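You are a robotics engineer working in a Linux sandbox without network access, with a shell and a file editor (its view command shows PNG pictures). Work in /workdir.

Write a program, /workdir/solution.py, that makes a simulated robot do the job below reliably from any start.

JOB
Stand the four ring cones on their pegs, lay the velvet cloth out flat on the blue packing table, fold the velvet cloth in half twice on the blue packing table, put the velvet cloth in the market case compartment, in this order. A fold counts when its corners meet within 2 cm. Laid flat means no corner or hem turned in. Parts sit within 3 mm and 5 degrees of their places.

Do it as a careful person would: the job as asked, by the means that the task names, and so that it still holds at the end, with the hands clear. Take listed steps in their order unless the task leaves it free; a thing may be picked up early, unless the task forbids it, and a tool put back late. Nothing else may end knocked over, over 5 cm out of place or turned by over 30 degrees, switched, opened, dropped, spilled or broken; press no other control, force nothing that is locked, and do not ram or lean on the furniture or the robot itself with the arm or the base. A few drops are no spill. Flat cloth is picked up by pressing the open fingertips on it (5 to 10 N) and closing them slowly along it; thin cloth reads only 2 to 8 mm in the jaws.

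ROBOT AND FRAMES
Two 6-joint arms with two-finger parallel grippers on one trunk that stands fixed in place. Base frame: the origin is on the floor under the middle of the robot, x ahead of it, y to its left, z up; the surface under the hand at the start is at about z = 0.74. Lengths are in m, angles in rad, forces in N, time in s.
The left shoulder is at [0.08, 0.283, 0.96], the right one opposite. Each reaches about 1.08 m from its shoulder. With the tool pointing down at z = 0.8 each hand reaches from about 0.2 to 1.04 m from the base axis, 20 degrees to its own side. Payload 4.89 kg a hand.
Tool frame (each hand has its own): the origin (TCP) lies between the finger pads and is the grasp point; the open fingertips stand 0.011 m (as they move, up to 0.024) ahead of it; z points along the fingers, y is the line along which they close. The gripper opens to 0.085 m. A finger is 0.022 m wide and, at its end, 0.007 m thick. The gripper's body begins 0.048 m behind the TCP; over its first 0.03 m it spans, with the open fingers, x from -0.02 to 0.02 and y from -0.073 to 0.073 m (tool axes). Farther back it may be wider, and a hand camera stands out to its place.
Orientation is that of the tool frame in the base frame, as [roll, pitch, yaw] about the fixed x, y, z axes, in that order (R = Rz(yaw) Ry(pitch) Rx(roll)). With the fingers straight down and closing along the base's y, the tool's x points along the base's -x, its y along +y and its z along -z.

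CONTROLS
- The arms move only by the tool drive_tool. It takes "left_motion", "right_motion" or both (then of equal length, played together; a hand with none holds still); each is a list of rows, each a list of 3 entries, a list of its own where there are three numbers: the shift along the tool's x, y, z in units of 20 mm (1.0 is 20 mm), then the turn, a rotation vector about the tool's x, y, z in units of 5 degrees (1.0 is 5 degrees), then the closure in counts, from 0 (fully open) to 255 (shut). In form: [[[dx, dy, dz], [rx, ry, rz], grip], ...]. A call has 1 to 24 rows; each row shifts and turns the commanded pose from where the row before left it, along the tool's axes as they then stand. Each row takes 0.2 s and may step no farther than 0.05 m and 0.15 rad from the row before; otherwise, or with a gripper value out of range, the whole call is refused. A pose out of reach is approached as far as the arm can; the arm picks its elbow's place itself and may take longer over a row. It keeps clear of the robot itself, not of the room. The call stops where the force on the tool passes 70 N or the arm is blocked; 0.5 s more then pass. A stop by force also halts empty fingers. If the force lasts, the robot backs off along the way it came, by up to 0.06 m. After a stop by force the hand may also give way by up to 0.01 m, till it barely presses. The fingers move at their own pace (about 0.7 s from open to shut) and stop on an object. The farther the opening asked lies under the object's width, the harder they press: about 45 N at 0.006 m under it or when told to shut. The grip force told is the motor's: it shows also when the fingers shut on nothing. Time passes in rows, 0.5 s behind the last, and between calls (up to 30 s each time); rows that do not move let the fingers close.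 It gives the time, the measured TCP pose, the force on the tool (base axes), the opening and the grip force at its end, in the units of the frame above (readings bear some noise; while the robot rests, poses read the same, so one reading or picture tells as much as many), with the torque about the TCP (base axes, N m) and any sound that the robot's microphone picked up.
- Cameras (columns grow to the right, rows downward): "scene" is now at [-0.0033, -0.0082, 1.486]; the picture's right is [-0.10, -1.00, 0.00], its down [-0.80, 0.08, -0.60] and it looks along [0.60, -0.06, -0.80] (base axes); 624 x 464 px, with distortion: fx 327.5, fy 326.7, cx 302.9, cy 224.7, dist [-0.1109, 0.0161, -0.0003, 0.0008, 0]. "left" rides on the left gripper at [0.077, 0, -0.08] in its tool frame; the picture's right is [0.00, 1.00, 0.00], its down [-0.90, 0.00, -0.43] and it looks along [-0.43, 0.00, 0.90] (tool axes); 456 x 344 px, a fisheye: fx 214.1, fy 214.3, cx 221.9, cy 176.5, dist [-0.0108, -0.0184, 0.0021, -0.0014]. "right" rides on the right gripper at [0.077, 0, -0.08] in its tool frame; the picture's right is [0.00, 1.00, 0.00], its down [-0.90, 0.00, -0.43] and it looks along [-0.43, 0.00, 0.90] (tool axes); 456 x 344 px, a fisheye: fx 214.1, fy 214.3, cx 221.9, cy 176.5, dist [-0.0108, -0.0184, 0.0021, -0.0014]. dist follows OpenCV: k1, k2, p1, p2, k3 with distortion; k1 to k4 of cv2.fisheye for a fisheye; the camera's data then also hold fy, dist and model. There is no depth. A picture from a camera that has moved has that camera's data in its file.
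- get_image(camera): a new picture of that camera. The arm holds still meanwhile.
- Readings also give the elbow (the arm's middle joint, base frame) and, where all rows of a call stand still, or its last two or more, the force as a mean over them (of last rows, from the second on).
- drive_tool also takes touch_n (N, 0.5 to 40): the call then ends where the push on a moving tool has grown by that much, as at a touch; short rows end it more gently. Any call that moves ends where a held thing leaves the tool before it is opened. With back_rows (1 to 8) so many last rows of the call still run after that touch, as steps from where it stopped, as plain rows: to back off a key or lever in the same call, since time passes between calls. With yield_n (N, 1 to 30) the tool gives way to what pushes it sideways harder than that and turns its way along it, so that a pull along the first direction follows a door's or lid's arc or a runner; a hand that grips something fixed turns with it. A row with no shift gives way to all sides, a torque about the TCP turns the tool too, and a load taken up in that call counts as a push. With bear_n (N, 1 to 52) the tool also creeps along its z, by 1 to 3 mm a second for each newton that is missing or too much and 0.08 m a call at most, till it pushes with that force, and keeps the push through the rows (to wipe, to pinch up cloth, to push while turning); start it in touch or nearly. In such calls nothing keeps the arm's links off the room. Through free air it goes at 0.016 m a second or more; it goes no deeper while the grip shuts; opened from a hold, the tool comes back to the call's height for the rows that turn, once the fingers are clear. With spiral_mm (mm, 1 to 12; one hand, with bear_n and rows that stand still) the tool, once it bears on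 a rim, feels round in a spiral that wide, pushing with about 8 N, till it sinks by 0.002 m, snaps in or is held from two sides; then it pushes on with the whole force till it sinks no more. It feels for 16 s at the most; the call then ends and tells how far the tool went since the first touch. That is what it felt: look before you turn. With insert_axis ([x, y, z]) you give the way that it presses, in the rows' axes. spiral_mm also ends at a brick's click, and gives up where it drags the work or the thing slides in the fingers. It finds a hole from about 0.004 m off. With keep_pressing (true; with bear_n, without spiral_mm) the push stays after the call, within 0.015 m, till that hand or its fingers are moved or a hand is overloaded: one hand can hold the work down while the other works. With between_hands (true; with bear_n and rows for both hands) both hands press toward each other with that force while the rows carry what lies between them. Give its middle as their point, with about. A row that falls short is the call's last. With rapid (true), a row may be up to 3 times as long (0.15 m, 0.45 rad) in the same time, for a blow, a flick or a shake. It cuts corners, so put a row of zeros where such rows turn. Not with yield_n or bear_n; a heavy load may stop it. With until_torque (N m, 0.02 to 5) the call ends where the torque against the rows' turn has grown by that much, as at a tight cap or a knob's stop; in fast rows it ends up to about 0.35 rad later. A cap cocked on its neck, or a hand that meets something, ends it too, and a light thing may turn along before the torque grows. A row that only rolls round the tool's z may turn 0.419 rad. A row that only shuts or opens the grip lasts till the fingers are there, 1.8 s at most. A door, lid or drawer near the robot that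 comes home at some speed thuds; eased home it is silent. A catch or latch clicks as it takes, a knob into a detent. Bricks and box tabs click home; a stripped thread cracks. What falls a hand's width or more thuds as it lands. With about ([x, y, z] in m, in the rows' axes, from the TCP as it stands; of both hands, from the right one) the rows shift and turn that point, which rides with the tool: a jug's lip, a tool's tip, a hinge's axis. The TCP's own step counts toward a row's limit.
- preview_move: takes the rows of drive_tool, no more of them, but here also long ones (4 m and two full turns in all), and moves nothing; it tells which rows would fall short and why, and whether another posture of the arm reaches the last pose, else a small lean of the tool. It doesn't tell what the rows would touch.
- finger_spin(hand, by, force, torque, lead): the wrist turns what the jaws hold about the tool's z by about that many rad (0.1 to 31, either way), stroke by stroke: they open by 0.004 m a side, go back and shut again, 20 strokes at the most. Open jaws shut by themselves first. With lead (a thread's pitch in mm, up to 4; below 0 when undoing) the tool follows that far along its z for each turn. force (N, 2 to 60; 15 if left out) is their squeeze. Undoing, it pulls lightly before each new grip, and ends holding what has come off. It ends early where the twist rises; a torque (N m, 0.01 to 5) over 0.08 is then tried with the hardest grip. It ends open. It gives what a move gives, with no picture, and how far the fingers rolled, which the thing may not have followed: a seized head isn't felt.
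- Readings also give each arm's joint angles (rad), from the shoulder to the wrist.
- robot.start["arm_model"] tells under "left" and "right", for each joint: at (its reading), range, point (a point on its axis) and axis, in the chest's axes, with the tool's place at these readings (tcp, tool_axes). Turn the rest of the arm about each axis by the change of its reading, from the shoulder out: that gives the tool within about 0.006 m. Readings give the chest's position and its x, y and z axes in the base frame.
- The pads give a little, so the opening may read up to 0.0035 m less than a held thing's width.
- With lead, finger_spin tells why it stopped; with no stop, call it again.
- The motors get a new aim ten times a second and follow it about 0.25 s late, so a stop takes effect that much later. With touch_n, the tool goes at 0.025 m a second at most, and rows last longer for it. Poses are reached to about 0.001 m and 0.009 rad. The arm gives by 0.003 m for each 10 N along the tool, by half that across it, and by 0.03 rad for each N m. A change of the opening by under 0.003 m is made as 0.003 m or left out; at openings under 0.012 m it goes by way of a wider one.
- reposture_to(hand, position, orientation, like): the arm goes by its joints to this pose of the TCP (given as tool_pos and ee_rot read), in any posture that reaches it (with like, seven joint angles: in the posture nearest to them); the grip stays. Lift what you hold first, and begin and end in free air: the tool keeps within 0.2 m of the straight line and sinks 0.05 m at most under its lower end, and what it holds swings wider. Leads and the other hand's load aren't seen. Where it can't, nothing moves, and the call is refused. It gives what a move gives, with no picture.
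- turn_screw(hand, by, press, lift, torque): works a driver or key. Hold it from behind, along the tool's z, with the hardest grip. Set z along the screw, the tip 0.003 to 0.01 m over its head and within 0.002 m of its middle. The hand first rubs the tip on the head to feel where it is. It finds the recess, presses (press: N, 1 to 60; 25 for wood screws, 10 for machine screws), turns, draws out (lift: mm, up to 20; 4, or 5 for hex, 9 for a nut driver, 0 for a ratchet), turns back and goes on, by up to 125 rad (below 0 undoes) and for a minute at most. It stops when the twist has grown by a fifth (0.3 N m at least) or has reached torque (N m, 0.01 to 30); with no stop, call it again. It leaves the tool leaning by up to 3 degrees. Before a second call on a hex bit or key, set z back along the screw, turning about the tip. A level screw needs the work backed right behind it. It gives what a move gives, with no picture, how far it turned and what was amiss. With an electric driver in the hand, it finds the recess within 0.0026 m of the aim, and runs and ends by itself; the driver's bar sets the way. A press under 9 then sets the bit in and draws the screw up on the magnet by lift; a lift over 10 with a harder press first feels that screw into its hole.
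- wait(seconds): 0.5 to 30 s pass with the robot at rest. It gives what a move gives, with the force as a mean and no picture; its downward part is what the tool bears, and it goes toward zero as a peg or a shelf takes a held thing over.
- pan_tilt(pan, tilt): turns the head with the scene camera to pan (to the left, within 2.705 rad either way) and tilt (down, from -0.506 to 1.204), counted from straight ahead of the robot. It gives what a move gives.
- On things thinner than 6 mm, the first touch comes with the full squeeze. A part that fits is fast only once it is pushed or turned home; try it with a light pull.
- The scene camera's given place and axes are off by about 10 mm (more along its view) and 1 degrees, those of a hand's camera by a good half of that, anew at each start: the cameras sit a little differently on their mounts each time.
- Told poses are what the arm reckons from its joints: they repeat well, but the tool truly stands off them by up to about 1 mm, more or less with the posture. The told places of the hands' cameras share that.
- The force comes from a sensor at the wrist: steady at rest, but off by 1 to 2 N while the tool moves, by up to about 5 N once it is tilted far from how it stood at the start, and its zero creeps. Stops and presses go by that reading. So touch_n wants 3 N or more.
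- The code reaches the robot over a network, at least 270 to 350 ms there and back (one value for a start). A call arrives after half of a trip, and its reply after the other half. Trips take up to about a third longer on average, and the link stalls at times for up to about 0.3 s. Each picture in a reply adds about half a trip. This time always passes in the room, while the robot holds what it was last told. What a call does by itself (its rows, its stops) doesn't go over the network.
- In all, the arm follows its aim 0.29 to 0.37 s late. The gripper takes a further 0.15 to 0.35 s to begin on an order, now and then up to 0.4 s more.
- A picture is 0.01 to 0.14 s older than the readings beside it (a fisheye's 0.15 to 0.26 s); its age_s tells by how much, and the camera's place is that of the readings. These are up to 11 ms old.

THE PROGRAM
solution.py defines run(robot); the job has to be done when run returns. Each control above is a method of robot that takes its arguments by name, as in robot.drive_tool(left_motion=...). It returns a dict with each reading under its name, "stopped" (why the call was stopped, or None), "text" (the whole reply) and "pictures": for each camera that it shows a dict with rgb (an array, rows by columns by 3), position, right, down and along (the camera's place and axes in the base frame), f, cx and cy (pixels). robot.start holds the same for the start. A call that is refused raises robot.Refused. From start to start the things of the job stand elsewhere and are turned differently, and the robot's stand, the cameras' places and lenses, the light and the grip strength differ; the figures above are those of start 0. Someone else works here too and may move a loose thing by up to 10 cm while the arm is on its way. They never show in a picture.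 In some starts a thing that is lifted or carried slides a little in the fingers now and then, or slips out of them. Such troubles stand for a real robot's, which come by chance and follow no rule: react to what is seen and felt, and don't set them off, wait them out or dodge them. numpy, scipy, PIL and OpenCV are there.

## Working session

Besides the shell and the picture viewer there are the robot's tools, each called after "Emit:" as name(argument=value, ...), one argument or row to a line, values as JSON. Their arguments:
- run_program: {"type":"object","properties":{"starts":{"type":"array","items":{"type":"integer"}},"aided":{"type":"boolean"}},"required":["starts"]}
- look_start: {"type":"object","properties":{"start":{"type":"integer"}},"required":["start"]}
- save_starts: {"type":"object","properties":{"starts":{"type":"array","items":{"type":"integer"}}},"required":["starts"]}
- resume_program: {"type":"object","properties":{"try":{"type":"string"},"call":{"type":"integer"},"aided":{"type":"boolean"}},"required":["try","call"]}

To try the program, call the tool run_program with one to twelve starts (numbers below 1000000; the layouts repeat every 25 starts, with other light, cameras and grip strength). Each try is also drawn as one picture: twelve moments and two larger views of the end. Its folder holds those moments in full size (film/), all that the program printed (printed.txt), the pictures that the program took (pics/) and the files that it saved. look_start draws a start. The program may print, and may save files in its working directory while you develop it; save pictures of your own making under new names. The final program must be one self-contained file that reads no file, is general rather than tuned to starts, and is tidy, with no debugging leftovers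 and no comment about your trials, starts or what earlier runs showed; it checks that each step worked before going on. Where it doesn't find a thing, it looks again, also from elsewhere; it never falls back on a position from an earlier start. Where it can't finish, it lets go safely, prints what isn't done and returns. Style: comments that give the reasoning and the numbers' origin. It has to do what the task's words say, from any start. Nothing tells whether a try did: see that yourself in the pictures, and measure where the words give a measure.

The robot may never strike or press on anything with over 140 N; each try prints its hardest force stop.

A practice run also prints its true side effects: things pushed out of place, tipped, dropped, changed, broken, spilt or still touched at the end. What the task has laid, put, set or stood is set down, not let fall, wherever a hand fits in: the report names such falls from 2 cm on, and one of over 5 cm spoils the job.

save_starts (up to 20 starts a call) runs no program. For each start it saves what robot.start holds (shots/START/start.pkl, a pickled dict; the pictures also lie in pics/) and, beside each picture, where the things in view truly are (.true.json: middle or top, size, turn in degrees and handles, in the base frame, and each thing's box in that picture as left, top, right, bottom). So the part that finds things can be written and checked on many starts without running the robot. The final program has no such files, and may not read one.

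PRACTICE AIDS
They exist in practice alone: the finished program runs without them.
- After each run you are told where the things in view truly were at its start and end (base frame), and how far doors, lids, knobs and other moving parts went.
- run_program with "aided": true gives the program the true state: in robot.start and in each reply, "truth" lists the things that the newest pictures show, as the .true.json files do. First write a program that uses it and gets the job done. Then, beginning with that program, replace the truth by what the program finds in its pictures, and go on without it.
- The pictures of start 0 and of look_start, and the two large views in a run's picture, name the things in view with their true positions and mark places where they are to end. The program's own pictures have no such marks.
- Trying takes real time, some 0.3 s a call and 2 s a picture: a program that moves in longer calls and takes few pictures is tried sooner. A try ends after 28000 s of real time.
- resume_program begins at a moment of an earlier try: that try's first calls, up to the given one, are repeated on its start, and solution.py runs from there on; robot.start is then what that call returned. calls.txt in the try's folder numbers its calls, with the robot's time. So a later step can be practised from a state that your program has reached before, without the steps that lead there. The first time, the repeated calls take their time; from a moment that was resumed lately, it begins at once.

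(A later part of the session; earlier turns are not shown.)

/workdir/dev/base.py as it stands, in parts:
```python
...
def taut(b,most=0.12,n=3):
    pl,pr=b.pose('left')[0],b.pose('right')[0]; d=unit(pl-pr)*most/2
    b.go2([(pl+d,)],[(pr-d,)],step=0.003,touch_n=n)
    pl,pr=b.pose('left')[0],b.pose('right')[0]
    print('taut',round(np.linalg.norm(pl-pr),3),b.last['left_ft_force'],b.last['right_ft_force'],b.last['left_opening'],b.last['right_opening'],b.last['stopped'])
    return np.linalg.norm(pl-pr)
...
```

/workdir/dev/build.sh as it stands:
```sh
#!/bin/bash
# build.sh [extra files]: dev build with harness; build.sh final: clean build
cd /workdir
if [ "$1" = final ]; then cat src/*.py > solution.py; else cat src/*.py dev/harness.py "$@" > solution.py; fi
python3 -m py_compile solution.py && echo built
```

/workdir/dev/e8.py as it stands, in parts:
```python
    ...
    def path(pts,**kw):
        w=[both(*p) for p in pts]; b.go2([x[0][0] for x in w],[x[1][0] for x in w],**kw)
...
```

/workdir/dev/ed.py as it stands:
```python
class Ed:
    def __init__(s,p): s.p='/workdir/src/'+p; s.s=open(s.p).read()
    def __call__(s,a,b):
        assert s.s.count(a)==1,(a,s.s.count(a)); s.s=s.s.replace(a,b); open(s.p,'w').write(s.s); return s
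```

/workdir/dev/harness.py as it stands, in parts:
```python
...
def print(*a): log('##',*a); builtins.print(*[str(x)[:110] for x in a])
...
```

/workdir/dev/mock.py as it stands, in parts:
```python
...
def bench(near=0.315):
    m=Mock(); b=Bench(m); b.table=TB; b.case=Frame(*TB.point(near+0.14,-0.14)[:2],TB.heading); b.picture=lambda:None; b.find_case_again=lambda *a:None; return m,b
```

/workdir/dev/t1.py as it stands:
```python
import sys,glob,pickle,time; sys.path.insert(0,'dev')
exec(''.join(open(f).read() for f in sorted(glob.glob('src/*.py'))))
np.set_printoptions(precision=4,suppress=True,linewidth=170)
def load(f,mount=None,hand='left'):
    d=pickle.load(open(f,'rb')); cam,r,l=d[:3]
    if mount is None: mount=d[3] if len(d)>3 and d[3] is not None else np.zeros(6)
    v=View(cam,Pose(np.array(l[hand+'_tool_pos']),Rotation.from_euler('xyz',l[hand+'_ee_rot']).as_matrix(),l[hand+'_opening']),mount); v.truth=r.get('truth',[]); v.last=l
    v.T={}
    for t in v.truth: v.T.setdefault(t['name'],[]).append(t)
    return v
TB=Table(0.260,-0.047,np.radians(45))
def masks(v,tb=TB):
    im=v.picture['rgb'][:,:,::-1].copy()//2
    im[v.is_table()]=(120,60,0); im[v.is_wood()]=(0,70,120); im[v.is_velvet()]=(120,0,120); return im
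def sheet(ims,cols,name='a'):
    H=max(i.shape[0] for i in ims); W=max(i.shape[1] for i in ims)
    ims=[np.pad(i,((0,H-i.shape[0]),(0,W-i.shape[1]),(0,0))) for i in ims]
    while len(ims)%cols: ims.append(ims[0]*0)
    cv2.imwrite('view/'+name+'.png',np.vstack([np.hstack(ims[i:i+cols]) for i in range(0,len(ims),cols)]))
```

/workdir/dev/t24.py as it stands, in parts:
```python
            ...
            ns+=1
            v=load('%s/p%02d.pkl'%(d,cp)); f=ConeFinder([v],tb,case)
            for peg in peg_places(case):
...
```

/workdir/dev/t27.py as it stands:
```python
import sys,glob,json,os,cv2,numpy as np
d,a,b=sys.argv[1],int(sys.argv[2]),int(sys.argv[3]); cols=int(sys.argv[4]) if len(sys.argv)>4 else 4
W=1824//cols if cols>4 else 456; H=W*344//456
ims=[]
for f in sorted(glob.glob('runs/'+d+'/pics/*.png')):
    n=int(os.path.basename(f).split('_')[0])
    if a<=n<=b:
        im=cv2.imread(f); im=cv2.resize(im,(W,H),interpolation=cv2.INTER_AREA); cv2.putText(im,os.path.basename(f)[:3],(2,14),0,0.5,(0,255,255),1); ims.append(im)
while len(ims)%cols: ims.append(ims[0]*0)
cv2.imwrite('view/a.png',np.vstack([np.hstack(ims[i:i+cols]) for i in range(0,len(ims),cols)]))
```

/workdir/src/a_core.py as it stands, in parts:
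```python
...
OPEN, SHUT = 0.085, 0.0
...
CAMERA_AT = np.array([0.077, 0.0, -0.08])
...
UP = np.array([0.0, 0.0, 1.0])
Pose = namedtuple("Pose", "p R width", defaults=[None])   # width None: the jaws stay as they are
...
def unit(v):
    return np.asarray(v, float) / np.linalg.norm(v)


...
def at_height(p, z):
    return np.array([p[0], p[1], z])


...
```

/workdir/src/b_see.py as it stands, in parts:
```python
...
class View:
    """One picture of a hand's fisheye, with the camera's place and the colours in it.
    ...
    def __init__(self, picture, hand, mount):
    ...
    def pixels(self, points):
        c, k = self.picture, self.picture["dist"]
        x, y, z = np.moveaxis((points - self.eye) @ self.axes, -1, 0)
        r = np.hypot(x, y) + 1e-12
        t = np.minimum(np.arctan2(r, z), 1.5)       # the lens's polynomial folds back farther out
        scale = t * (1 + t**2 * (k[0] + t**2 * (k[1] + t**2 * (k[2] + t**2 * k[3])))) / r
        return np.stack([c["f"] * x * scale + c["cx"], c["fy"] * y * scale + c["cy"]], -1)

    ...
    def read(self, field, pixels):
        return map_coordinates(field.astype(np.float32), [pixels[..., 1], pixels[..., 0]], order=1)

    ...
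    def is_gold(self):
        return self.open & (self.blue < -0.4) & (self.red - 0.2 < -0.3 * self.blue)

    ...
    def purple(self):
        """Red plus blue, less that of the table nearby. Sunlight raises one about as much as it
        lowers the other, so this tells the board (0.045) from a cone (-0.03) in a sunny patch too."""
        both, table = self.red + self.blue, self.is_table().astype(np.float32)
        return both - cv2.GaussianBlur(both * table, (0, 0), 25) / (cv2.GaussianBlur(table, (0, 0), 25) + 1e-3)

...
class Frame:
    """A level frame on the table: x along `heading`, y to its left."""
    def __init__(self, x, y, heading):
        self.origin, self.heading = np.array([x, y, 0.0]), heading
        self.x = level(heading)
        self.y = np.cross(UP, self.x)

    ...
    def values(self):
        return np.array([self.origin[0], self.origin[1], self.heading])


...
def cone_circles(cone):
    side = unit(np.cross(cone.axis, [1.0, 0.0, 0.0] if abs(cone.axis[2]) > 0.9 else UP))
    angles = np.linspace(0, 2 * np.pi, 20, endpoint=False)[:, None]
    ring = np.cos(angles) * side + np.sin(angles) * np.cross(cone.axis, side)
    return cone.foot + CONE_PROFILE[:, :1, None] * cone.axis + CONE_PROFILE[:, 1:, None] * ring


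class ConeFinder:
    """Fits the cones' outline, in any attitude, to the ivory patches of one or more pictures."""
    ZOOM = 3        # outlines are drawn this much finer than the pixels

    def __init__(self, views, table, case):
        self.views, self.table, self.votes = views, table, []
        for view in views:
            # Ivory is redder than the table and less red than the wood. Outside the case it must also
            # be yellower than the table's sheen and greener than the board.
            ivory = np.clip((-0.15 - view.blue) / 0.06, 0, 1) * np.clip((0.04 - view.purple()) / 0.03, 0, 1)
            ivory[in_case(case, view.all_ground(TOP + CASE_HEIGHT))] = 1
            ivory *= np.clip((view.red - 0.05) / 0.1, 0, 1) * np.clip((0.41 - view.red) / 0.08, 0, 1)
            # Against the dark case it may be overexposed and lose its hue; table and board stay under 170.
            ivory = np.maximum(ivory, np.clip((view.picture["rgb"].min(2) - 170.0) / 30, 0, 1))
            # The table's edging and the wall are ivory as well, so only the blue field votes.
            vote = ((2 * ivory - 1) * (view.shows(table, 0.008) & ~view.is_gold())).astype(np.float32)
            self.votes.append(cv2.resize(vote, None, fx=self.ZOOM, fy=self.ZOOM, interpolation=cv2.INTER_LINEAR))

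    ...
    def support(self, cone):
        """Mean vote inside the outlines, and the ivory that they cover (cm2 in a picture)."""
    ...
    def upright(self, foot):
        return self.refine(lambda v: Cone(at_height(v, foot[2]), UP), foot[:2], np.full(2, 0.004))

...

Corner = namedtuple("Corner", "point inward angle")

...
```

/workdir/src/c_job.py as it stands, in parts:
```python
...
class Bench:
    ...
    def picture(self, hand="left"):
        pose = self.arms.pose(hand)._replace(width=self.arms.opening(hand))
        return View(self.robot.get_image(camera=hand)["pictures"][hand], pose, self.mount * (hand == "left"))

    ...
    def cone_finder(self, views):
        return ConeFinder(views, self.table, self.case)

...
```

View /workdir/view/a.png

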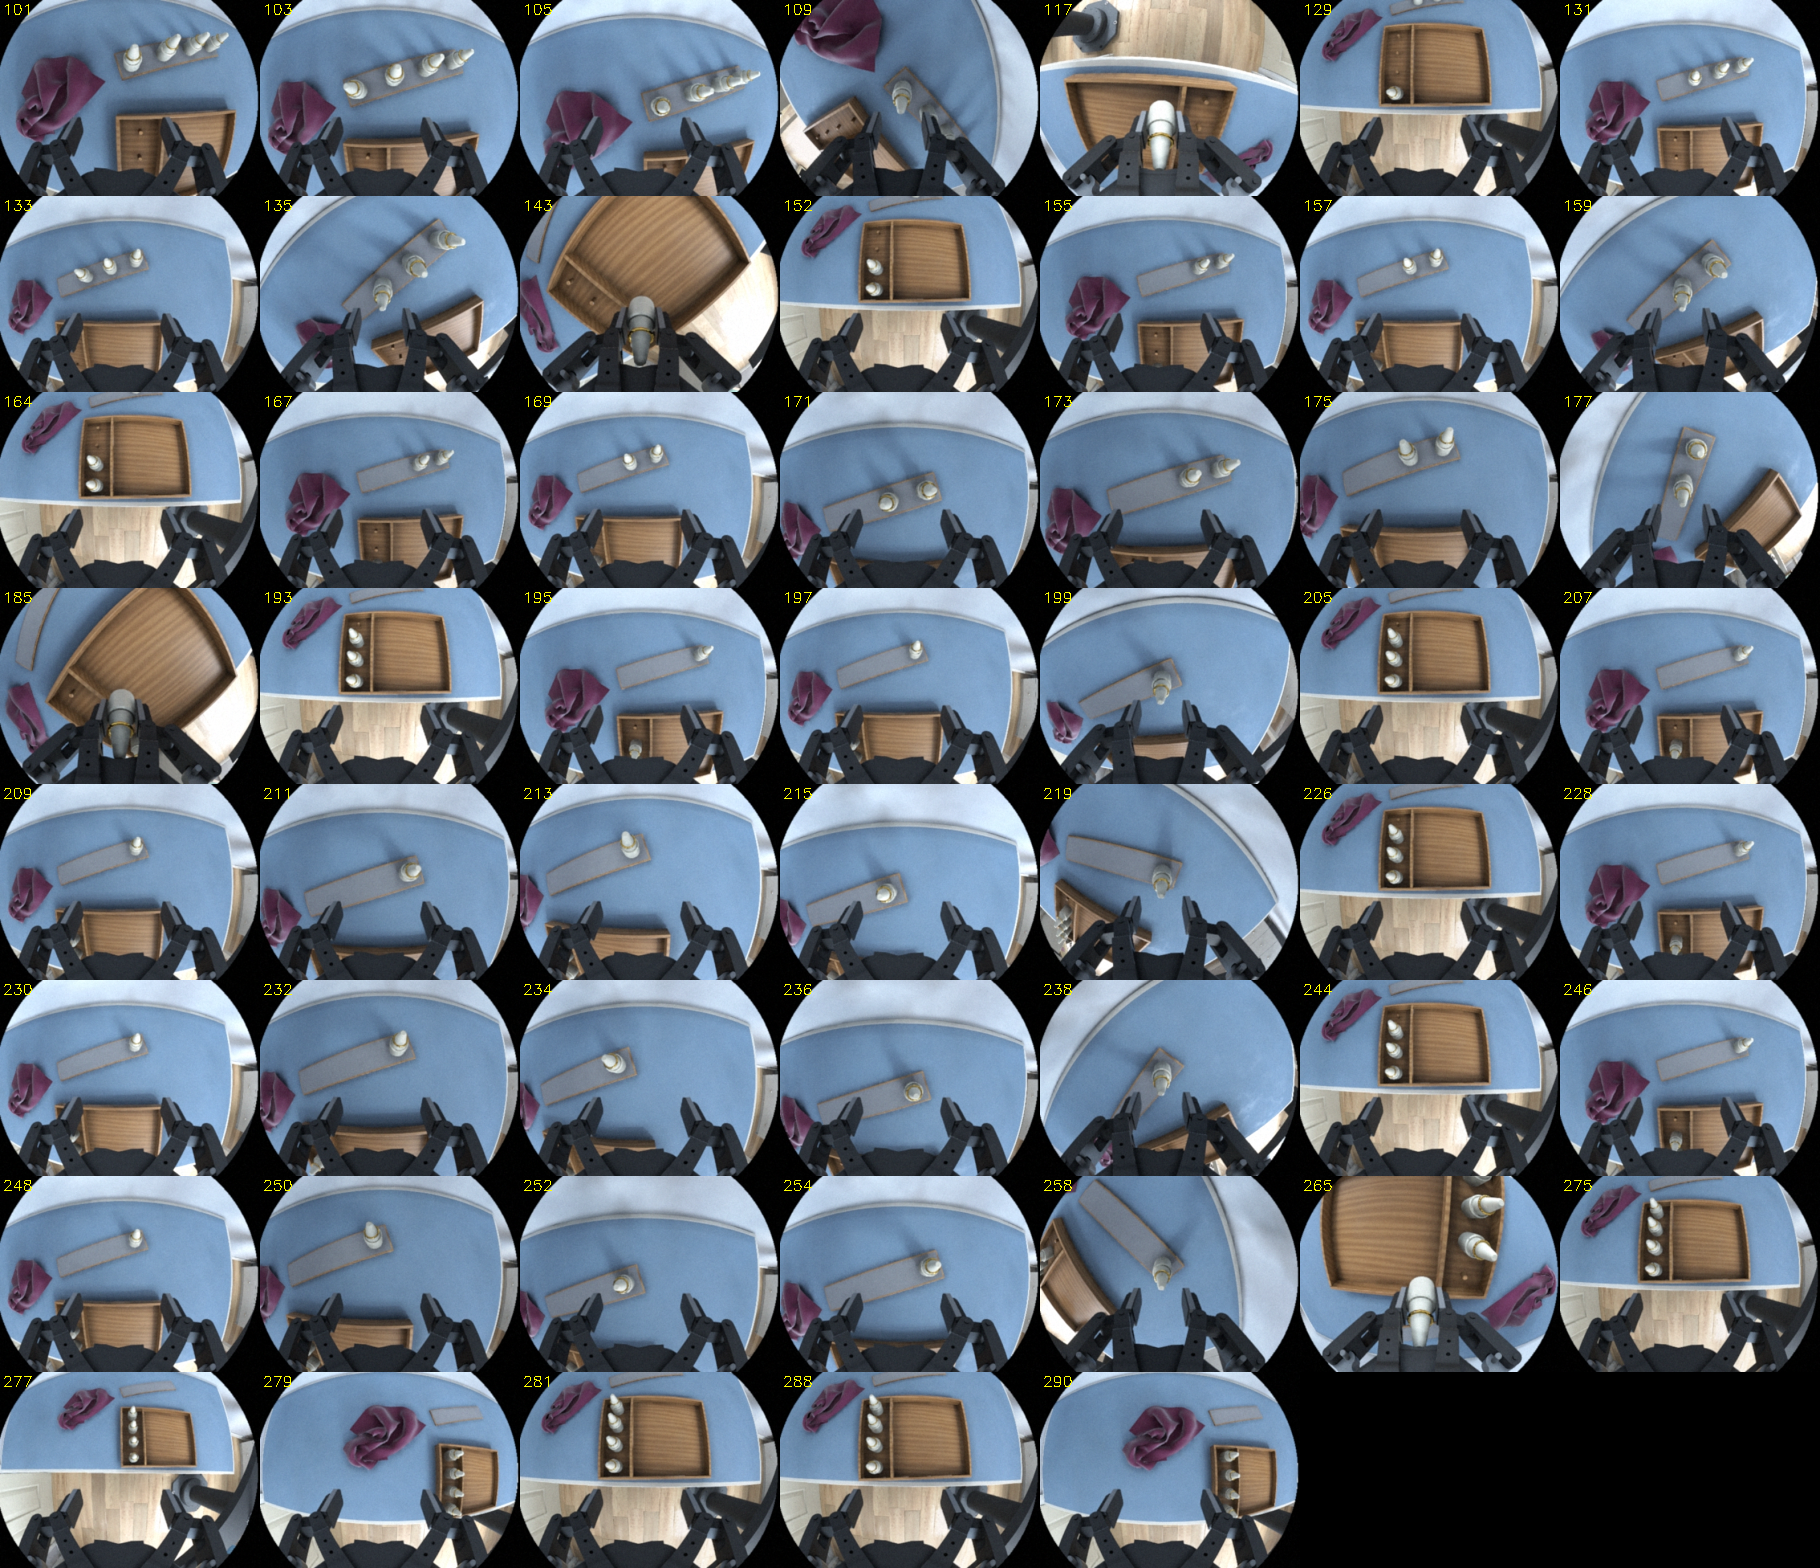

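```bash
cd /workdir; ls shots/8 shots/8/pics; cat > dev/t29.py <<'E'
import sys,json,os; sys.path.insert(0,'dev')
from t1 import *
from multiprocessing import Pool
def view(f,width=0.046):
    c=json.load(open(f[:-3]+'json')); c['rgb']=cv2.imread(f)[:,:,::-1]
    A=np.column_stack([c[k] for k in ('right','down','along')]); M=np.array([[0,1,0],[-0.9026,0,-0.4305],[-0.4305,0,0.9026]]).T; R=A@M.T
    return View(c,Pose(np.array(c['position'])-R@CAMERA_AT,R,width),np.zeros(6))
def truth(n):
    T={}
    for f in glob.glob('shots/%d/pics/*.true.json'%(n%25)):
        t=json.load(open(f)); t=t if isinstance(t,list) else t.get('things',t)
        for x in t: T.setdefault(x['name'],{})[tuple(x.get('centre',x.get('top',[])))]=x
    return T
def pregrips(d):
    T=truth(int(d.split('start')[1])); cs=np.array(list(T['ring cone'])); k=list(T['market case'].values())[0]
    case=Frame(*k['centre'][:2],np.radians(k['yaw']+180))
    for f in sorted(glob.glob(d+'/pics/*_left.png'))[6:]:
        c=json.load(open(f[:-3]+'json'))
        if c['position'][2]>0.97: continue
        v=view(f); tip=v.hand.p+0.092*v.hand.R[:,2]; i=np.argmin(np.linalg.norm(cs-tip,axis=1))
        if np.linalg.norm((cs[i]-tip)[:2])<0.012 and abs(tip[2]-0.77)<0.03: yield f,v,case,at_height(cs[i],0.746)
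def one(d):
    out=[]
    for f,v,case,foot in pregrips(d):
        fd=ConeFinder([v],TB,case); c=fd.upright(foot); out.append('%s:%.2f/%.0f'%(os.path.basename(f)[:3],fd.support(c)[0],np.linalg.norm(c.foot-foot)*1000))
    return d[5:]+' '+' '.join(out)
if __name__=='__main__':
    with Pool(8) as p: print('\n'.join(p.map(one,sorted(glob.glob('runs/07[126]_*')))))
E
OMP_NUM_THREADS=1 python3 dev/t29.py
```

```text
shots/8:
pics
start.pkl

shots/8/pics:
000_left.json
000_left.png
000_left.true.json
000_right.json
000_right.png
000_right.true.json
000_scene.json
000_scene.png
000_scene.true.json
071_start100 028:0.93/2 060:0.92/2 089:0.93/2 116:0.87/3
071_start101 026:0.82/4 053:0.85/5 080:0.85/5 105:0.81/5
071_start102 026:0.87/5 054:0.88/6 085:0.86/6 112:0.81/6
071_start103 026:0.79/5 052:0.78/5 079:0.72/5 104:0.59/4
071_start104 027:0.82/3 058:0.82/2 085:0.83/1 111:0.80/2
071_start105 026:0.86/7 052:0.85/7 079:0.84/8 104:0.80/8
071_start106 026:0.92/2 052:0.93/2 077:0.91/2 103:0.79/2
071_start107 026:0.87/6 055:0.89/6 082:0.90/6 108:0.85/6
071_start108 026:0.83/4 053:0.84/5 078:0.80/5 103:0.64/4
071_start109 026:0.79/2 052:0.83/3 077:0.83/3 103:0.78/4 129:0.78/2
071_start110 028:0.90/5 059:0.87/6 090:0.87/5 117:0.81/5
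071_start111 026:0.97/7 053:0.96/7 080:0.97/7 105:0.94/7
072_start112 026:0.90/4 053:0.90/5 080:0.91/4 105:0.89/4
072_start113 028:0.88/5 059:0.89/6 090:0.89/6 116:0.69/3
072_start114 026:0.93/4 053:0.94/5 080:0.95/5 105:0.86/5
072_start115 026:0.86/8 053:0.86/8 080:0.86/8 105:0.83/8
072_start116 026:0.90/1 055:0.91/1 082:0.89/0 106:0.88/1
072_start117 026:0.85/2 055:0.90/3 086:0.90/4 114:0.90/3
072_start118 026:0.97/4 053:0.98/3 155:0.98/4 178:0.97/3
072_start119 028:0.97/5 058:0.98/6 089:0.97/4 116:0.97/5
072_start120 026:0.91/3 053:0.93/3 078:0.93/3 104:0.90/3
072_start121 026:0.84/7 052:0.85/7 079:0.86/7 105:0.85/7
072_start122 026:0.94/6 053:0.94/6 078:0.95/6 104:0.88/6
072_start123 026:0.97/9 055:0.98/10 083:0.98/10 109:0.97/11
076_start124 026:0.92/7 055:0.91/6 084:0.92/7 111:0.89/6
076_start125 028:0.94/4 059:0.96/4 088:0.95/4 113:0.87/6
076_start126 026:0.88/4 048:0.90/2 075:0.89/3 103:0.85/3
076_start127 026:0.81/3 057:0.85/4 105:0.82/3 131:0.76/3
076_start128 026:0.83/8 053:0.82/8 080:0.86/8 106:0.84/8
076_start129 028:0.83/1 058:0.77/1 083:0.82/1 108:0.65/1
076_start130 026:0.93/2 053:0.92/1 080:0.94/1 105:0.90/3
076_start131 026:0.95/4 055:0.96/5 082:0.96/4 107:0.95/5
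076_start132 026:0.66/4 053:0.65/2 080:0.56/2 105:0.19/2 125:0.32/0 146:0.51/3
076_start133 026:0.52/8 055:0.68/5 109:0.59/11 135:0.45/9 159:0.36/8 177:0.52/9 199:0.15/7 219:0.37/8 238:0.26/8 258:0.58/8
076_start134 026:0.97/3 053:0.98/2 080:0.98/3 106:0.97/2
076_start135 027:0.86/2 059:0.88/1 109:0.81/1 208:0.41/2 226:0.53/2
```

```bash
cd /workdir; cat > dev/t30.py <<'E'
import sys; sys.path.insert(0,'dev')
from t29 import *
ims=[]
for d,ns in (('076_start133',('199','159','238')),('076_start132',('105','125')),('076_start135',('208',)),('071_start103',('104',)),('076_start134',('106',))):
  for f,v,case,foot in pregrips('runs/'+d):
    if os.path.basename(f)[:3] not in ns: continue
    fd=ConeFinder([v],TB,case); c=fd.upright(foot)
    circ=v.pixels(cone_circles(c)); m=np.zeros(v.open.shape,np.uint8)
    for pair in zip(circ,circ[1:]): cv2.fillConvexPoly(m,cv2.convexHull(np.vstack(pair).astype(np.int32)),1)
    inner=cv2.erode(m,np.ones((5,5)))>0; ring=(cv2.dilate(m,np.ones((21,21)))>0)&~(cv2.dilate(m,np.ones((7,7)))>0)
    g=~v.is_gold(); pc=lambda a,k:np.percentile(a[k&g],[10,50,90]).round(2)
    board=ring&(v.red>0.08)
    print(d,f[-12:-9],'cone red',pc(v.red,inner),'blue',pc(v.blue,inner),'purple',pc(v.purple(),inner),'bright',pc(v.bright,inner),'| board red',pc(v.red,board),'blue',pc(v.blue,board),'purple',pc(v.purple(),board))
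    x,y=circ.mean((0,1)).astype(int); cut=lambda a:cv2.resize(a[y-55:y+55,x-55:x+55],(220,220),interpolation=cv2.INTER_NEAREST)
    vote=cv2.resize(fd.votes[0],v.open.shape[::-1],interpolation=cv2.INTER_AREA)
    gr=lambda a,lo,hi:cv2.cvtColor(np.clip((a-lo)/(hi-lo)*255,0,255).astype(np.uint8),cv2.COLOR_GRAY2BGR)
    ims+=[cut(v.picture['rgb'][:,:,::-1].copy()),cut(gr(vote,-1,1)),cut(gr(v.blue,0.05,-0.35)),cut(gr(v.purple(),0.1,-0.1))]
sheet(ims,8)
E
python3 dev/t30.py
```

```text
076_start133 159 cone red [0.17 0.19 0.22] blue [-0.25 -0.2  -0.18] purple [-0.06 -0.03 -0.01] bright [-0.31 -0.08  0.17] | board red [0.16 0.17 0.24] blue [-0.17 -0.1  -0.09] purple [0.03 0.05 0.07]
076_start133 199 cone red [0.16 0.18 0.22] blue [-0.26 -0.19 -0.15] purple [-0.05 -0.02  0.  ] bright [-0.27 -0.08  0.14] | board red [0.16 0.17 0.23] blue [-0.15 -0.1  -0.09] purple [0.03 0.06 0.08]
076_start133 238 cone red [0.17 0.19 0.23] blue [-0.25 -0.2  -0.17] purple [-0.05 -0.02  0.  ] bright [-0.28 -0.08  0.19] | board red [0.16 0.17 0.26] blue [-0.19 -0.1  -0.09] purple [0.04 0.06 0.08]
076_start132 105 cone red [0.16 0.17 0.21] blue [-0.25 -0.19 -0.16] purple [-0.05 -0.02 -0.  ] bright [-0.21 -0.    0.17] | board red [0.16 0.18 0.21] blue [-0.16 -0.13 -0.11] purple [0.03 0.04 0.06]
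076_start132 125 cone red [0.16 0.18 0.21] blue [-0.24 -0.2  -0.17] purple [-0.05 -0.03 -0.01] bright [-0.21 -0.02  0.23] | board red [0.17 0.18 0.24] blue [-0.19 -0.12 -0.11] purple [0.03 0.04 0.06]
076_start135 208 cone red [0.17 0.18 0.2 ] blue [-0.23 -0.2  -0.18] purple [-0.05 -0.03 -0.01] bright [-0.32 -0.1   0.11] | board red [0.17 0.18 0.26] blue [-0.21 -0.12 -0.1 ] purple [0.03 0.05 0.06]
071_start103 104 cone red [0.18 0.19 0.22] blue [-0.24 -0.2  -0.18] purple [-0.04 -0.02 -0.01] bright [-0.29 -0.1   0.09] | board red [0.16 0.18 0.21] blue [-0.15 -0.11 -0.09] purple [0.05 0.06 0.07]
076_start134 106 cone red [0.19 0.2  0.21] blue [-0.27 -0.24 -0.23] purple [-0.07 -0.05 -0.05] bright [-0.11  0.08  0.2 ] | board red [0.17 0.18 0.24] blue [-0.19 -0.14 -0.11] purple [0.03 0.04 0.06]
```

View /workdir/view/a.png

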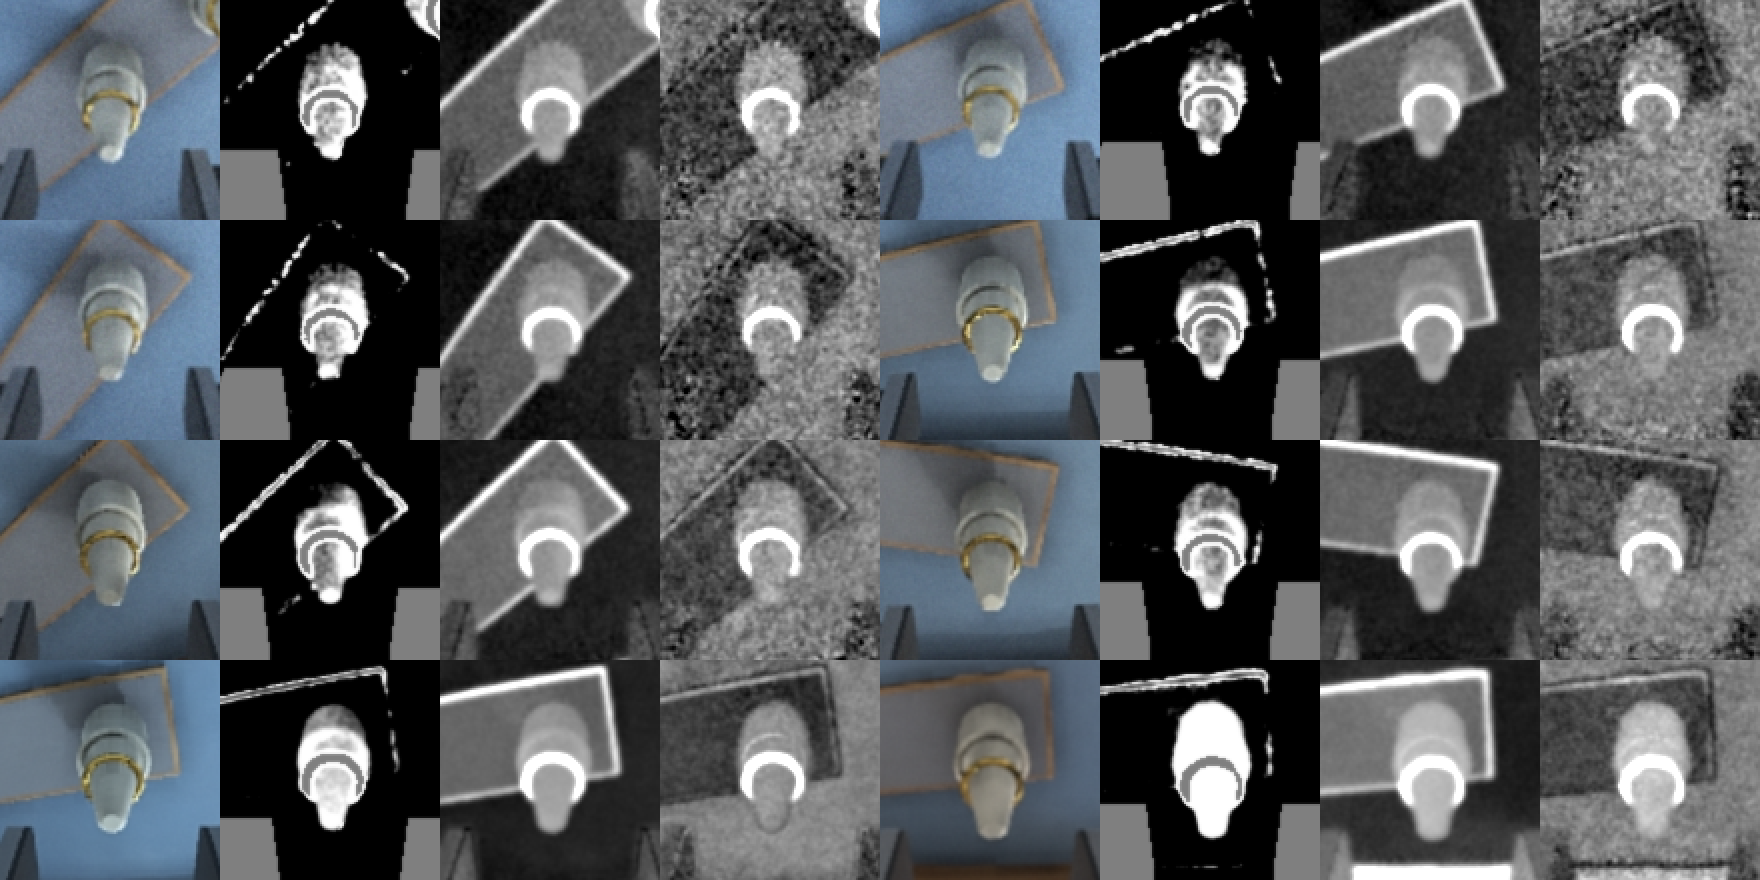

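```bash
cd /workdir; cat > dev/t31.py <<'E'
import sys; sys.path.insert(0,'dev')
from t29 import *
import t29
src=open('src/b_see.py').read(); cls=src[src.index('class ConeFinder'):src.index('Corner = namedtuple')]
def variant(new):
    ns=dict(vars(t29)); old='np.clip((-0.15 - view.blue) / 0.06, 0, 1)'; assert old in cls; exec(cls.replace(old,new),ns); return ns['ConeFinder']
V=[ConeFinder,variant('np.clip((-0.12 - view.blue) / 0.06, 0, 1)')]
def one(d):
    T=truth(int(d.split('start')[1])); cs=[at_height(c,0.746) for c in T['ring cone']]; k=list(T['market case'].values())[0]
    case=Frame(*k['centre'][:2],np.radians(k['yaw']+180))
    fs=sorted(glob.glob(d+'/pics/*_left.png')); vs=[view(f,OPEN) for f in fs[6:9]]
    out=d[5:]
    for F in V:
        fd=F(vs,TB,case); out+=' | survey %.2f'%min(fd.support(fd.upright(c))[0] for c in cs)
        s=[];p=[]
        for f,v,case,foot in pregrips(d):
            fd=F([v],TB,case); c=fd.upright(foot); s.append(fd.support(c)[0]); p.append(c.foot-foot)
        out+=' pre %.2f spread %.1f'%(min(s),np.linalg.norm(np.ptp(p,axis=0))*1000)
        if F is V[0]: p0=np.array(p)
    return out+' shift %.1f'%(np.linalg.norm(np.array(p)-p0,axis=1).max()*1000)
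with Pool(8) as p: print('\n'.join(p.map(one,sorted(glob.glob('runs/07[126]_*'))+sorted(glob.glob('runs/065_*')))))
E
OMP_NUM_THREADS=1 python3 dev/t31.py
```

```text
071_start100 | survey 0.85 pre 0.87 spread 2.0 | survey 0.91 pre 0.95 spread 2.5 shift 1.4
071_start101 | survey 0.82 pre 0.81 spread 3.2 | survey 0.87 pre 0.88 spread 3.3 shift 1.1
071_start102 | survey 0.87 pre 0.81 spread 7.0 | survey 0.93 pre 0.93 spread 8.1 shift 0.9
071_start103 | survey 0.77 pre 0.59 spread 3.7 | survey 0.84 pre 0.91 spread 3.8 shift 1.0
071_start104 | survey 0.82 pre 0.80 spread 4.5 | survey 0.88 pre 0.87 spread 4.8 shift 1.4
071_start105 | survey 0.86 pre 0.80 spread 4.7 | survey 0.93 pre 0.97 spread 4.6 shift 0.6
071_start106 | survey 0.86 pre 0.79 spread 0.7 | survey 0.90 pre 0.96 spread 0.8 shift 0.7
071_start107 | survey 0.90 pre 0.85 spread 4.1 | survey 0.93 pre 0.93 spread 4.0 shift 0.7
071_start108 | survey 0.79 pre 0.64 spread 2.8 | survey 0.90 pre 0.95 spread 2.8 shift 0.9
071_start109 | survey 0.86 pre 0.78 spread 3.2 | survey 0.91 pre 0.86 spread 3.1 shift 1.3
071_start110 | survey 0.92 pre 0.81 spread 3.4 | survey 0.95 pre 0.92 spread 4.1 shift 0.8
071_start111 | survey 0.92 pre 0.94 spread 3.6 | survey 0.93 pre 0.97 spread 3.5 shift 0.8
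072_start112 | survey 0.93 pre 0.89 spread 1.7 | survey 0.95 pre 0.95 spread 1.9 shift 0.9
072_start113 | survey 0.82 pre 0.69 spread 4.3 | survey 0.91 pre 0.96 spread 4.7 shift 1.0
072_start114 | survey 0.90 pre 0.86 spread 3.7 | survey 0.94 pre 0.97 spread 3.5 shift 0.4
072_start115 | survey 0.87 pre 0.83 spread 1.2 | survey 0.92 pre 0.91 spread 1.4 shift 1.2
072_start116 | survey 0.92 pre 0.88 spread 1.1 | survey 0.95 pre 0.95 spread 0.8 shift 0.7
072_start117 | survey 0.85 pre 0.85 spread 2.2 | survey 0.88 pre 0.91 spread 1.9 shift 0.9
072_start118 | survey 0.89 pre 0.97 spread 3.5 | survey 0.92 pre 0.97 spread 3.9 shift 1.4
072_start119 | survey 0.82 pre 0.97 spread 5.5 | survey 0.86 pre 0.97 spread 5.2 shift 1.5
072_start120 | survey 0.90 pre 0.90 spread 0.8 | survey 0.95 pre 0.96 spread 0.6 shift 0.4
072_start121 | survey 0.89 pre 0.84 spread 9.9 | survey 0.94 pre 0.92 spread 11.0 shift 1.1
072_start122 | survey 0.87 pre 0.88 spread 3.1 | survey 0.90 pre 0.98 spread 2.7 shift 1.7
072_start123 | survey 0.92 pre 0.97 spread 14.0 | survey 0.94 pre 0.98 spread 12.9 shift 2.5
076_start124 | survey 0.89 pre 0.89 spread 12.0 | survey 0.93 pre 0.95 spread 12.4 shift 0.3
076_start125 | survey 0.85 pre 0.87 spread 5.0 | survey 0.91 pre 0.97 spread 5.3 shift 1.4
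076_start126 | survey 0.89 pre 0.85 spread 2.3 | survey 0.94 pre 0.93 spread 2.8 shift 1.1
076_start127 | survey 0.84 pre 0.76 spread 6.7 | survey 0.90 pre 0.88 spread 8.3 shift 1.3
076_start128 | survey 0.84 pre 0.82 spread 3.9 | survey 0.90 pre 0.88 spread 4.1 shift 0.8
076_start129 | survey 0.82 pre 0.65 spread 2.1 | survey 0.90 pre 0.86 spread 2.7 shift 1.5
076_start130 | survey 0.90 pre 0.90 spread 3.0 | survey 0.94 pre 0.95 spread 3.0 shift 0.5
076_start131 | survey 0.94 pre 0.95 spread 3.5 | survey 0.96 pre 0.97 spread 3.5 shift 0.4
076_start132 | survey 0.76 pre 0.19 spread 6.6 | survey 0.91 pre 0.74 spread 6.6 shift 5.0
076_start133 | survey 0.76 pre 0.15 spread 18.4 | survey 0.84 pre 0.62 spread 19.8 shift 2.8
076_start134 | survey 0.90 pre 0.97 spread 1.8 | survey 0.94 pre 0.98 spread 1.6 shift 0.8
076_start135 | survey 0.82 pre 0.41 spread 2.1 | survey 0.93 pre 0.88 spread 2.5 shift 1.6
065_start1004 | survey 0.86 pre 0.72 spread 5.3 | survey 0.95 pre 0.91 spread 6.1 shift 1.0
065_start1023 | survey 0.85 pre 0.97 spread 4.7 | survey 0.89 pre 0.98 spread 3.7 shift 1.0
065_start1037 | survey 0.81 pre 0.76 spread 1.5 | survey 0.85 pre 0.85 spread 1.5 shift 1.7
065_start1052 | survey 0.90 pre 0.85 spread 3.1 | survey 0.94 pre 0.96 spread 3.1 shift 0.3
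065_start1057 | survey 0.81 pre 0.92 spread 3.0 | survey 0.81 pre 0.93 spread 3.1 shift 0.1
065_start1061 | survey 0.87 pre 0.96 spread 1.4 | survey 0.90 pre 0.97 spread 1.4 shift 0.4
065_start1065 | survey 0.89 pre 0.90 spread 1.6 | survey 0.94 pre 0.93 spread 1.3 shift 0.5
065_start1068 | survey 0.91 pre 0.89 spread 2.9 | survey 0.92 pre 0.95 spread 3.5 shift 0.7
065_start1069 | survey 0.80 pre 0.77 spread 5.9 | survey 0.83 pre 0.86 spread 5.8 shift 1.8
065_start1070 | survey 0.87 pre 0.95 spread 2.8 | survey 0.89 pre 0.97 spread 2.6 shift 0.3
065_start1075 | survey 0.78 pre 0.95 spread 4.3 | survey 0.85 pre 0.96 spread 4.7 shift 0.9
065_start70 | survey 0.75 pre 0.70 spread 4.5 | survey 0.78 pre 0.75 spread 4.8 shift 1.7
```

```bash
cd /workdir; cat > dev/t32.py <<'E'
import sys; sys.path.insert(0,'dev')
from t29 import *
import t29
src=open('src/b_see.py').read(); cls=src[src.index('class ConeFinder'):src.index('Corner = namedtuple')]
def variant(new):
    ns=dict(vars(t29)); old='np.clip((-0.15 - view.blue) / 0.06, 0, 1)'; assert old in cls; exec(cls.replace(old,new),ns); return ns['ConeFinder']
V=[ConeFinder,variant('np.clip((-0.12 - view.blue) / 0.06, 0, 1)'),variant('np.clip((-0.10 - view.blue) / 0.06, 0, 1)')]
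def one(d):
    out=[]; case=None; gone=[]
    for n in range(60):
        f=d+'/p%02d.pkl'%n
        if not os.path.exists(f): break
        raw=pickle.load(open(f,'rb')); T={}
        for t in raw[1].get('truth',[]): T.setdefault(t['name'],[]).append(t)
        if 'market case' in T: k=T['market case'][0]; case=Frame(*k['centre'][:2],np.radians(k['yaw']+180))
        if n<6 or raw[0]['position'][2]>0.97 or 'ring cone' not in T or not 0.036<raw[2]['left_opening']<0.05: continue
        v=load(f); tip=v.hand.p+0.092*v.hand.R[:,2]
        q=min(T['ring cone'],key=lambda x:np.linalg.norm(tip-x['centre']))
        if np.linalg.norm((tip-q['centre'])[:2])>0.012 or q['tilt']>3: continue
        foot=np.array(q['centre'])-0.04*UP; row=[]
        for F in V:
            fd=F([v],TB,case); c=fd.upright(foot+[0.001,0.001,0]); e=(c.foot-foot)
            bare=[fd.support(b)[0] for g in gone[-1:] for b in [fd.upright(g)] if np.linalg.norm(b.foot-g)<0.01 and np.linalg.norm(g-foot)>0.05]
            row+=[e@unit(at_height(v.hand.R[:,0],0))*1000,e@v.hand.R[:,1]*1000,fd.support(c)[0],max(bare,default=-1)]
        gone.append(foot); out.append(row)
    return out
with Pool(8) as p: R=np.array(sum(p.map(one,sorted(glob.glob('runs/06[05]_*')+glob.glob('runs/055_*')+glob.glob('runs/053_*'))),[]))
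print(len(R))
for i in range(3):
    x,y,s,b=R[:,4*i:4*i+4].T; print(i,'x %.2f +- %.2f max %.1f | y %.2f +- %.2f max %.1f | support min %.2f | bare max %.2f'%(x.mean(),x.std(),abs(x).max(),y.mean(),y.std(),abs(y).max(),s.min(),b.max()))
E
OMP_NUM_THREADS=1 python3 dev/t32.py
```

```text
197
0 x 0.73 +- 1.01 max 3.1 | y 0.10 +- 1.04 max 3.1 | support min 0.70 | bare max 0.87
1 x 0.98 +- 1.06 max 3.5 | y 0.12 +- 1.02 max 3.1 | support min 0.81 | bare max 0.87
2 x 0.99 +- 1.05 max 3.5 | y 0.15 +- 1.01 max 3.1 | support min 0.81 | bare max 0.87
```

```bash
cd /workdir; python3 - <<'E'
import sys; sys.path.insert(0,'dev')
from ed import Ed
e=Ed('b_see.py')
e('''    def __init__(self, views, table, case):
        self.views, self.table, self.votes = views, table, []
        for view in views:
            # Ivory is redder than the table and less red than the wood. Outside the case it must also
            # be yellower than the table's sheen and greener than the board.
            ivory = np.clip((-0.15 - view.blue) / 0.06, 0, 1) * np.clip((0.04 - view.purple()) / 0.03, 0, 1)''',
'''    def __init__(self, views, table, case, shaded=False):
        self.views, self.table, self.votes = views, table, []
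        # In the hand's shadow the table lights a cone, which makes it some 0.04 bluer.
        bluest = -0.11 if shaded else -0.15
        for view in views:
            # Ivory is redder than the table and less red than the wood. Outside the case it must also
            # be yellower than the table's sheen and greener than the board.
            ivory = np.clip((bluest - view.blue) / 0.06, 0, 1) * np.clip((0.04 - view.purple()) / 0.03, 0, 1)''')
e=Ed('c_job.py')
e('''    def cone_finder(self, views):
        return ConeFinder(views, self.table, self.case)''','''    def cone_finder(self, views, shaded=False):
        return ConeFinder(views, self.table, self.case, shaded)''')
e=Ed('cc_cones.py')
e('''        finder = bench.cone_finder([bench.picture()])''','''        finder = bench.cone_finder([bench.picture()], shaded=True)''')
E
cat > dev/t33.py <<'E'
import sys; sys.path.insert(0,'dev')
from t29 import *
def one(d):
    s=[];bare=[];prev=None
    for f,v,case,foot in pregrips(d):
        fd=ConeFinder([v],TB,case,True); c=fd.upright(foot); s.append(round(fd.support(c)[0],2))
        # spots without a cone: beside this one on the table, and on the board between the cones
        for g in (foot+0.05*TB.y,foot-0.05*TB.y)+(() if prev is None or np.linalg.norm(prev-foot)<0.05 else (prev,)):
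            b=fd.upright(g)
            if np.linalg.norm(b.foot-g)<0.01: bare.append(round(fd.support(b)[0],2))
        prev=foot
    return d[5:],min(s),max(bare,default=-1)
with Pool(8) as p: R=p.map(one,sorted(glob.glob('runs/07[126]_*'))+sorted(glob.glob('runs/065_*')))
print('lowest support',sorted((float(r[1]),r[0]) for r in R)[:5]); print('highest on a bare spot',sorted((float(r[2]),r[0]) for r in R)[-8:])
E
OMP_NUM_THREADS=1 python3 dev/t33.py
```

```text
lowest support [(0.7, '076_start133'), (0.76, '065_start70'), (0.83, '076_start132'), (0.87, '065_start1037'), (0.87, '065_start1069')]
highest on a bare spot [(-1.0, '076_start132'), (-1.0, '076_start133'), (-1.0, '076_start134'), (-1.0, '076_start135'), (-0.94, '072_start123'), (-0.91, '072_start116'), (-0.86, '071_start100'), (-0.76, '065_start1023')]
```

```bash
cd /workdir; cat > dev/t34.py <<'E'
import sys; sys.path.insert(0,'dev')
from t29 import *
for d,sets in (('076_start133',[(171,173,175),(211,213,215),(232,234,236),(250,252,254)]),('076_start132',[(118,120,123),(138,140,142)])):
    T=truth(int(d.split('start')[1])); cs=[at_height(c,0.746) for c in T['ring cone']]; k=list(T['market case'].values())[0]
    case=Frame(*k['centre'][:2],np.radians(k['yaw']+180))
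    for s in sets:
        vs=[view('runs/%s/pics/%03d_left.png'%(d,n),OPEN) for n in s]; mid=np.mean([v.eye for v in vs],axis=0)
        foot=min(cs,key=lambda c:np.linalg.norm((c-mid)[:2]))
        print(d,s,[round(fd.support(fd.upright(foot))[0],2) for sh in (False,True) for fd in [ConeFinder(vs,TB,case,sh)]])
E
python3 dev/t34.py; python3 dev/t27.py 076_start135 100 240 7
```

```text
076_start133 (171, 173, 175) [np.float64(0.67), np.float64(0.79)]
076_start133 (211, 213, 215) [np.float64(0.65), np.float64(0.77)]
076_start133 (232, 234, 236) [np.float64(0.66), np.float64(0.78)]
076_start133 (250, 252, 254) [np.float64(0.63), np.float64(0.76)]
076_start132 (118, 120, 123) [np.float64(0.83), np.float64(0.92)]
076_start132 (138, 140, 142) [np.float64(0.78), np.float64(0.9)]
```

View /workdir/view/a.png

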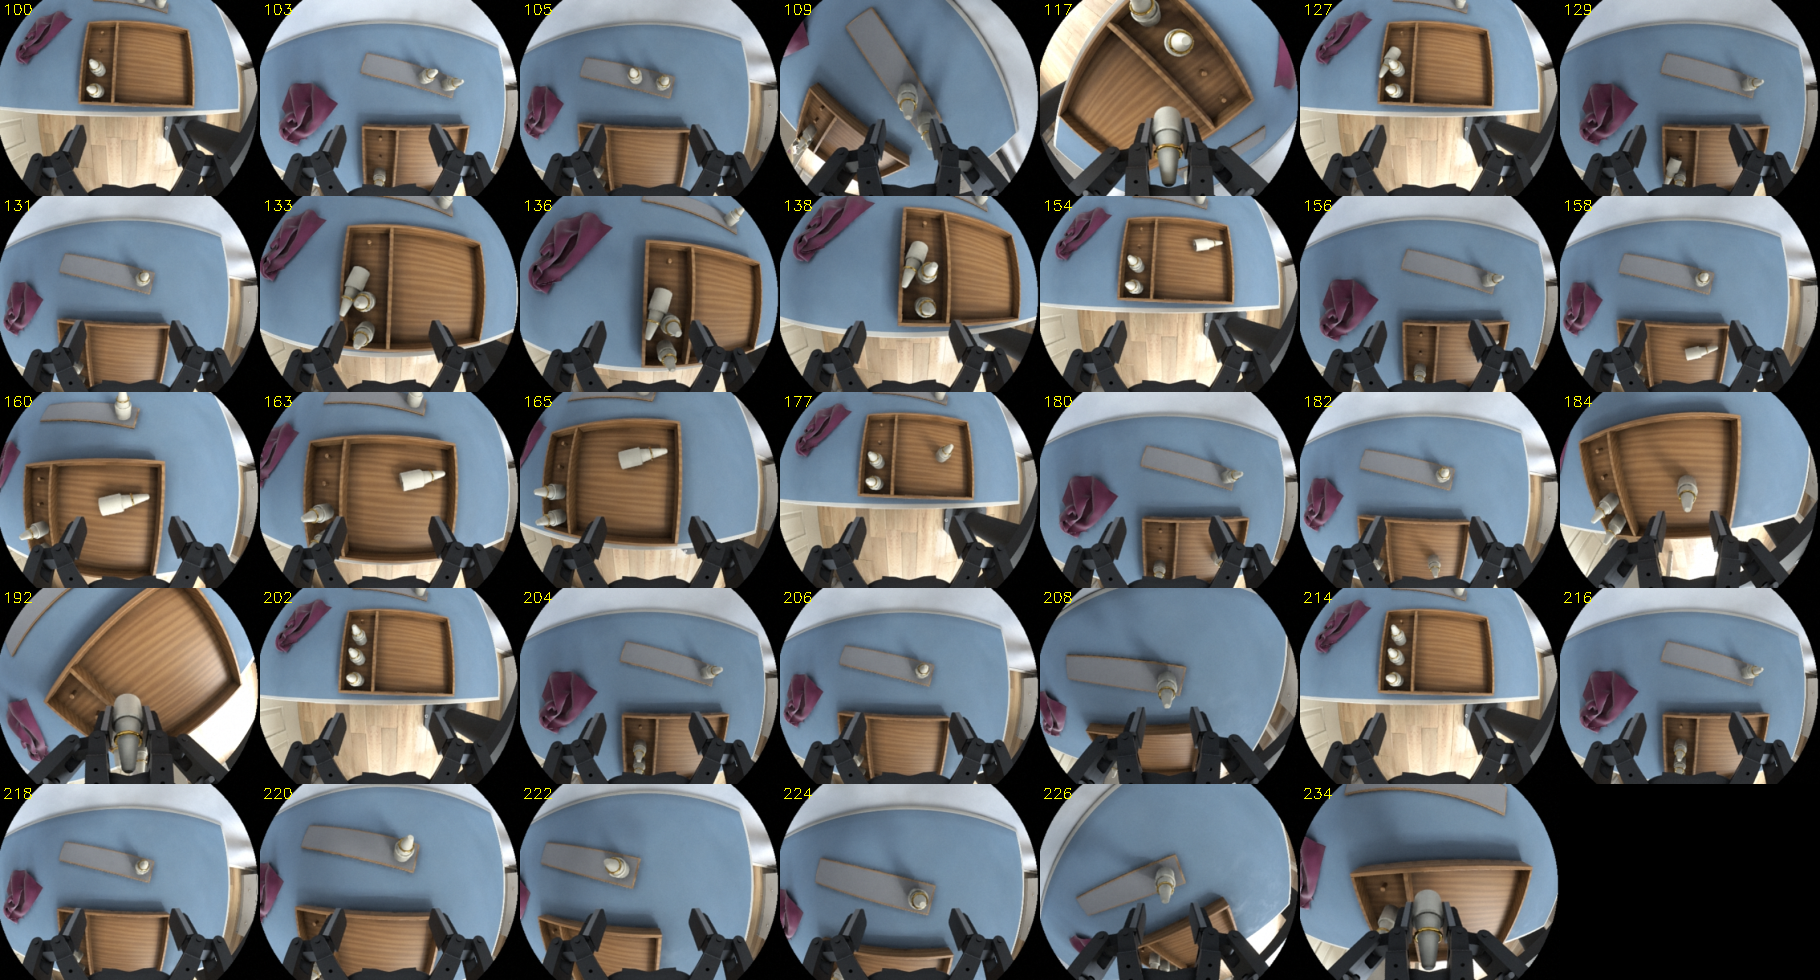

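```bash
cd /workdir; dev/build.sh final; diff dev/final_076.py solution.py; cp solution.py dev/final_077.py
```

```text
built
580c580
<     def __init__(self, views, table, case):
---
>     def __init__(self, views, table, case, shaded=False):
581a582,583
>         # In the hand's shadow the table lights a cone, which makes it some 0.04 bluer.
>         bluest = -0.11 if shaded else -0.15
585c587
<             ivory = np.clip((-0.15 - view.blue) / 0.06, 0, 1) * np.clip((0.04 - view.purple()) / 0.03, 0, 1)
---
>             ivory = np.clip((bluest - view.blue) / 0.06, 0, 1) * np.clip((0.04 - view.purple()) / 0.03, 0, 1)
922,923c924,925
<     def cone_finder(self, views):
<         return ConeFinder(views, self.table, self.case)
---
>     def cone_finder(self, views, shaded=False):
>         return ConeFinder(views, self.table, self.case, shaded)
1224c1226
<         finder = bench.cone_finder([bench.picture()])
---
>         finder = bench.cone_finder([bench.picture()], shaded=True)
```

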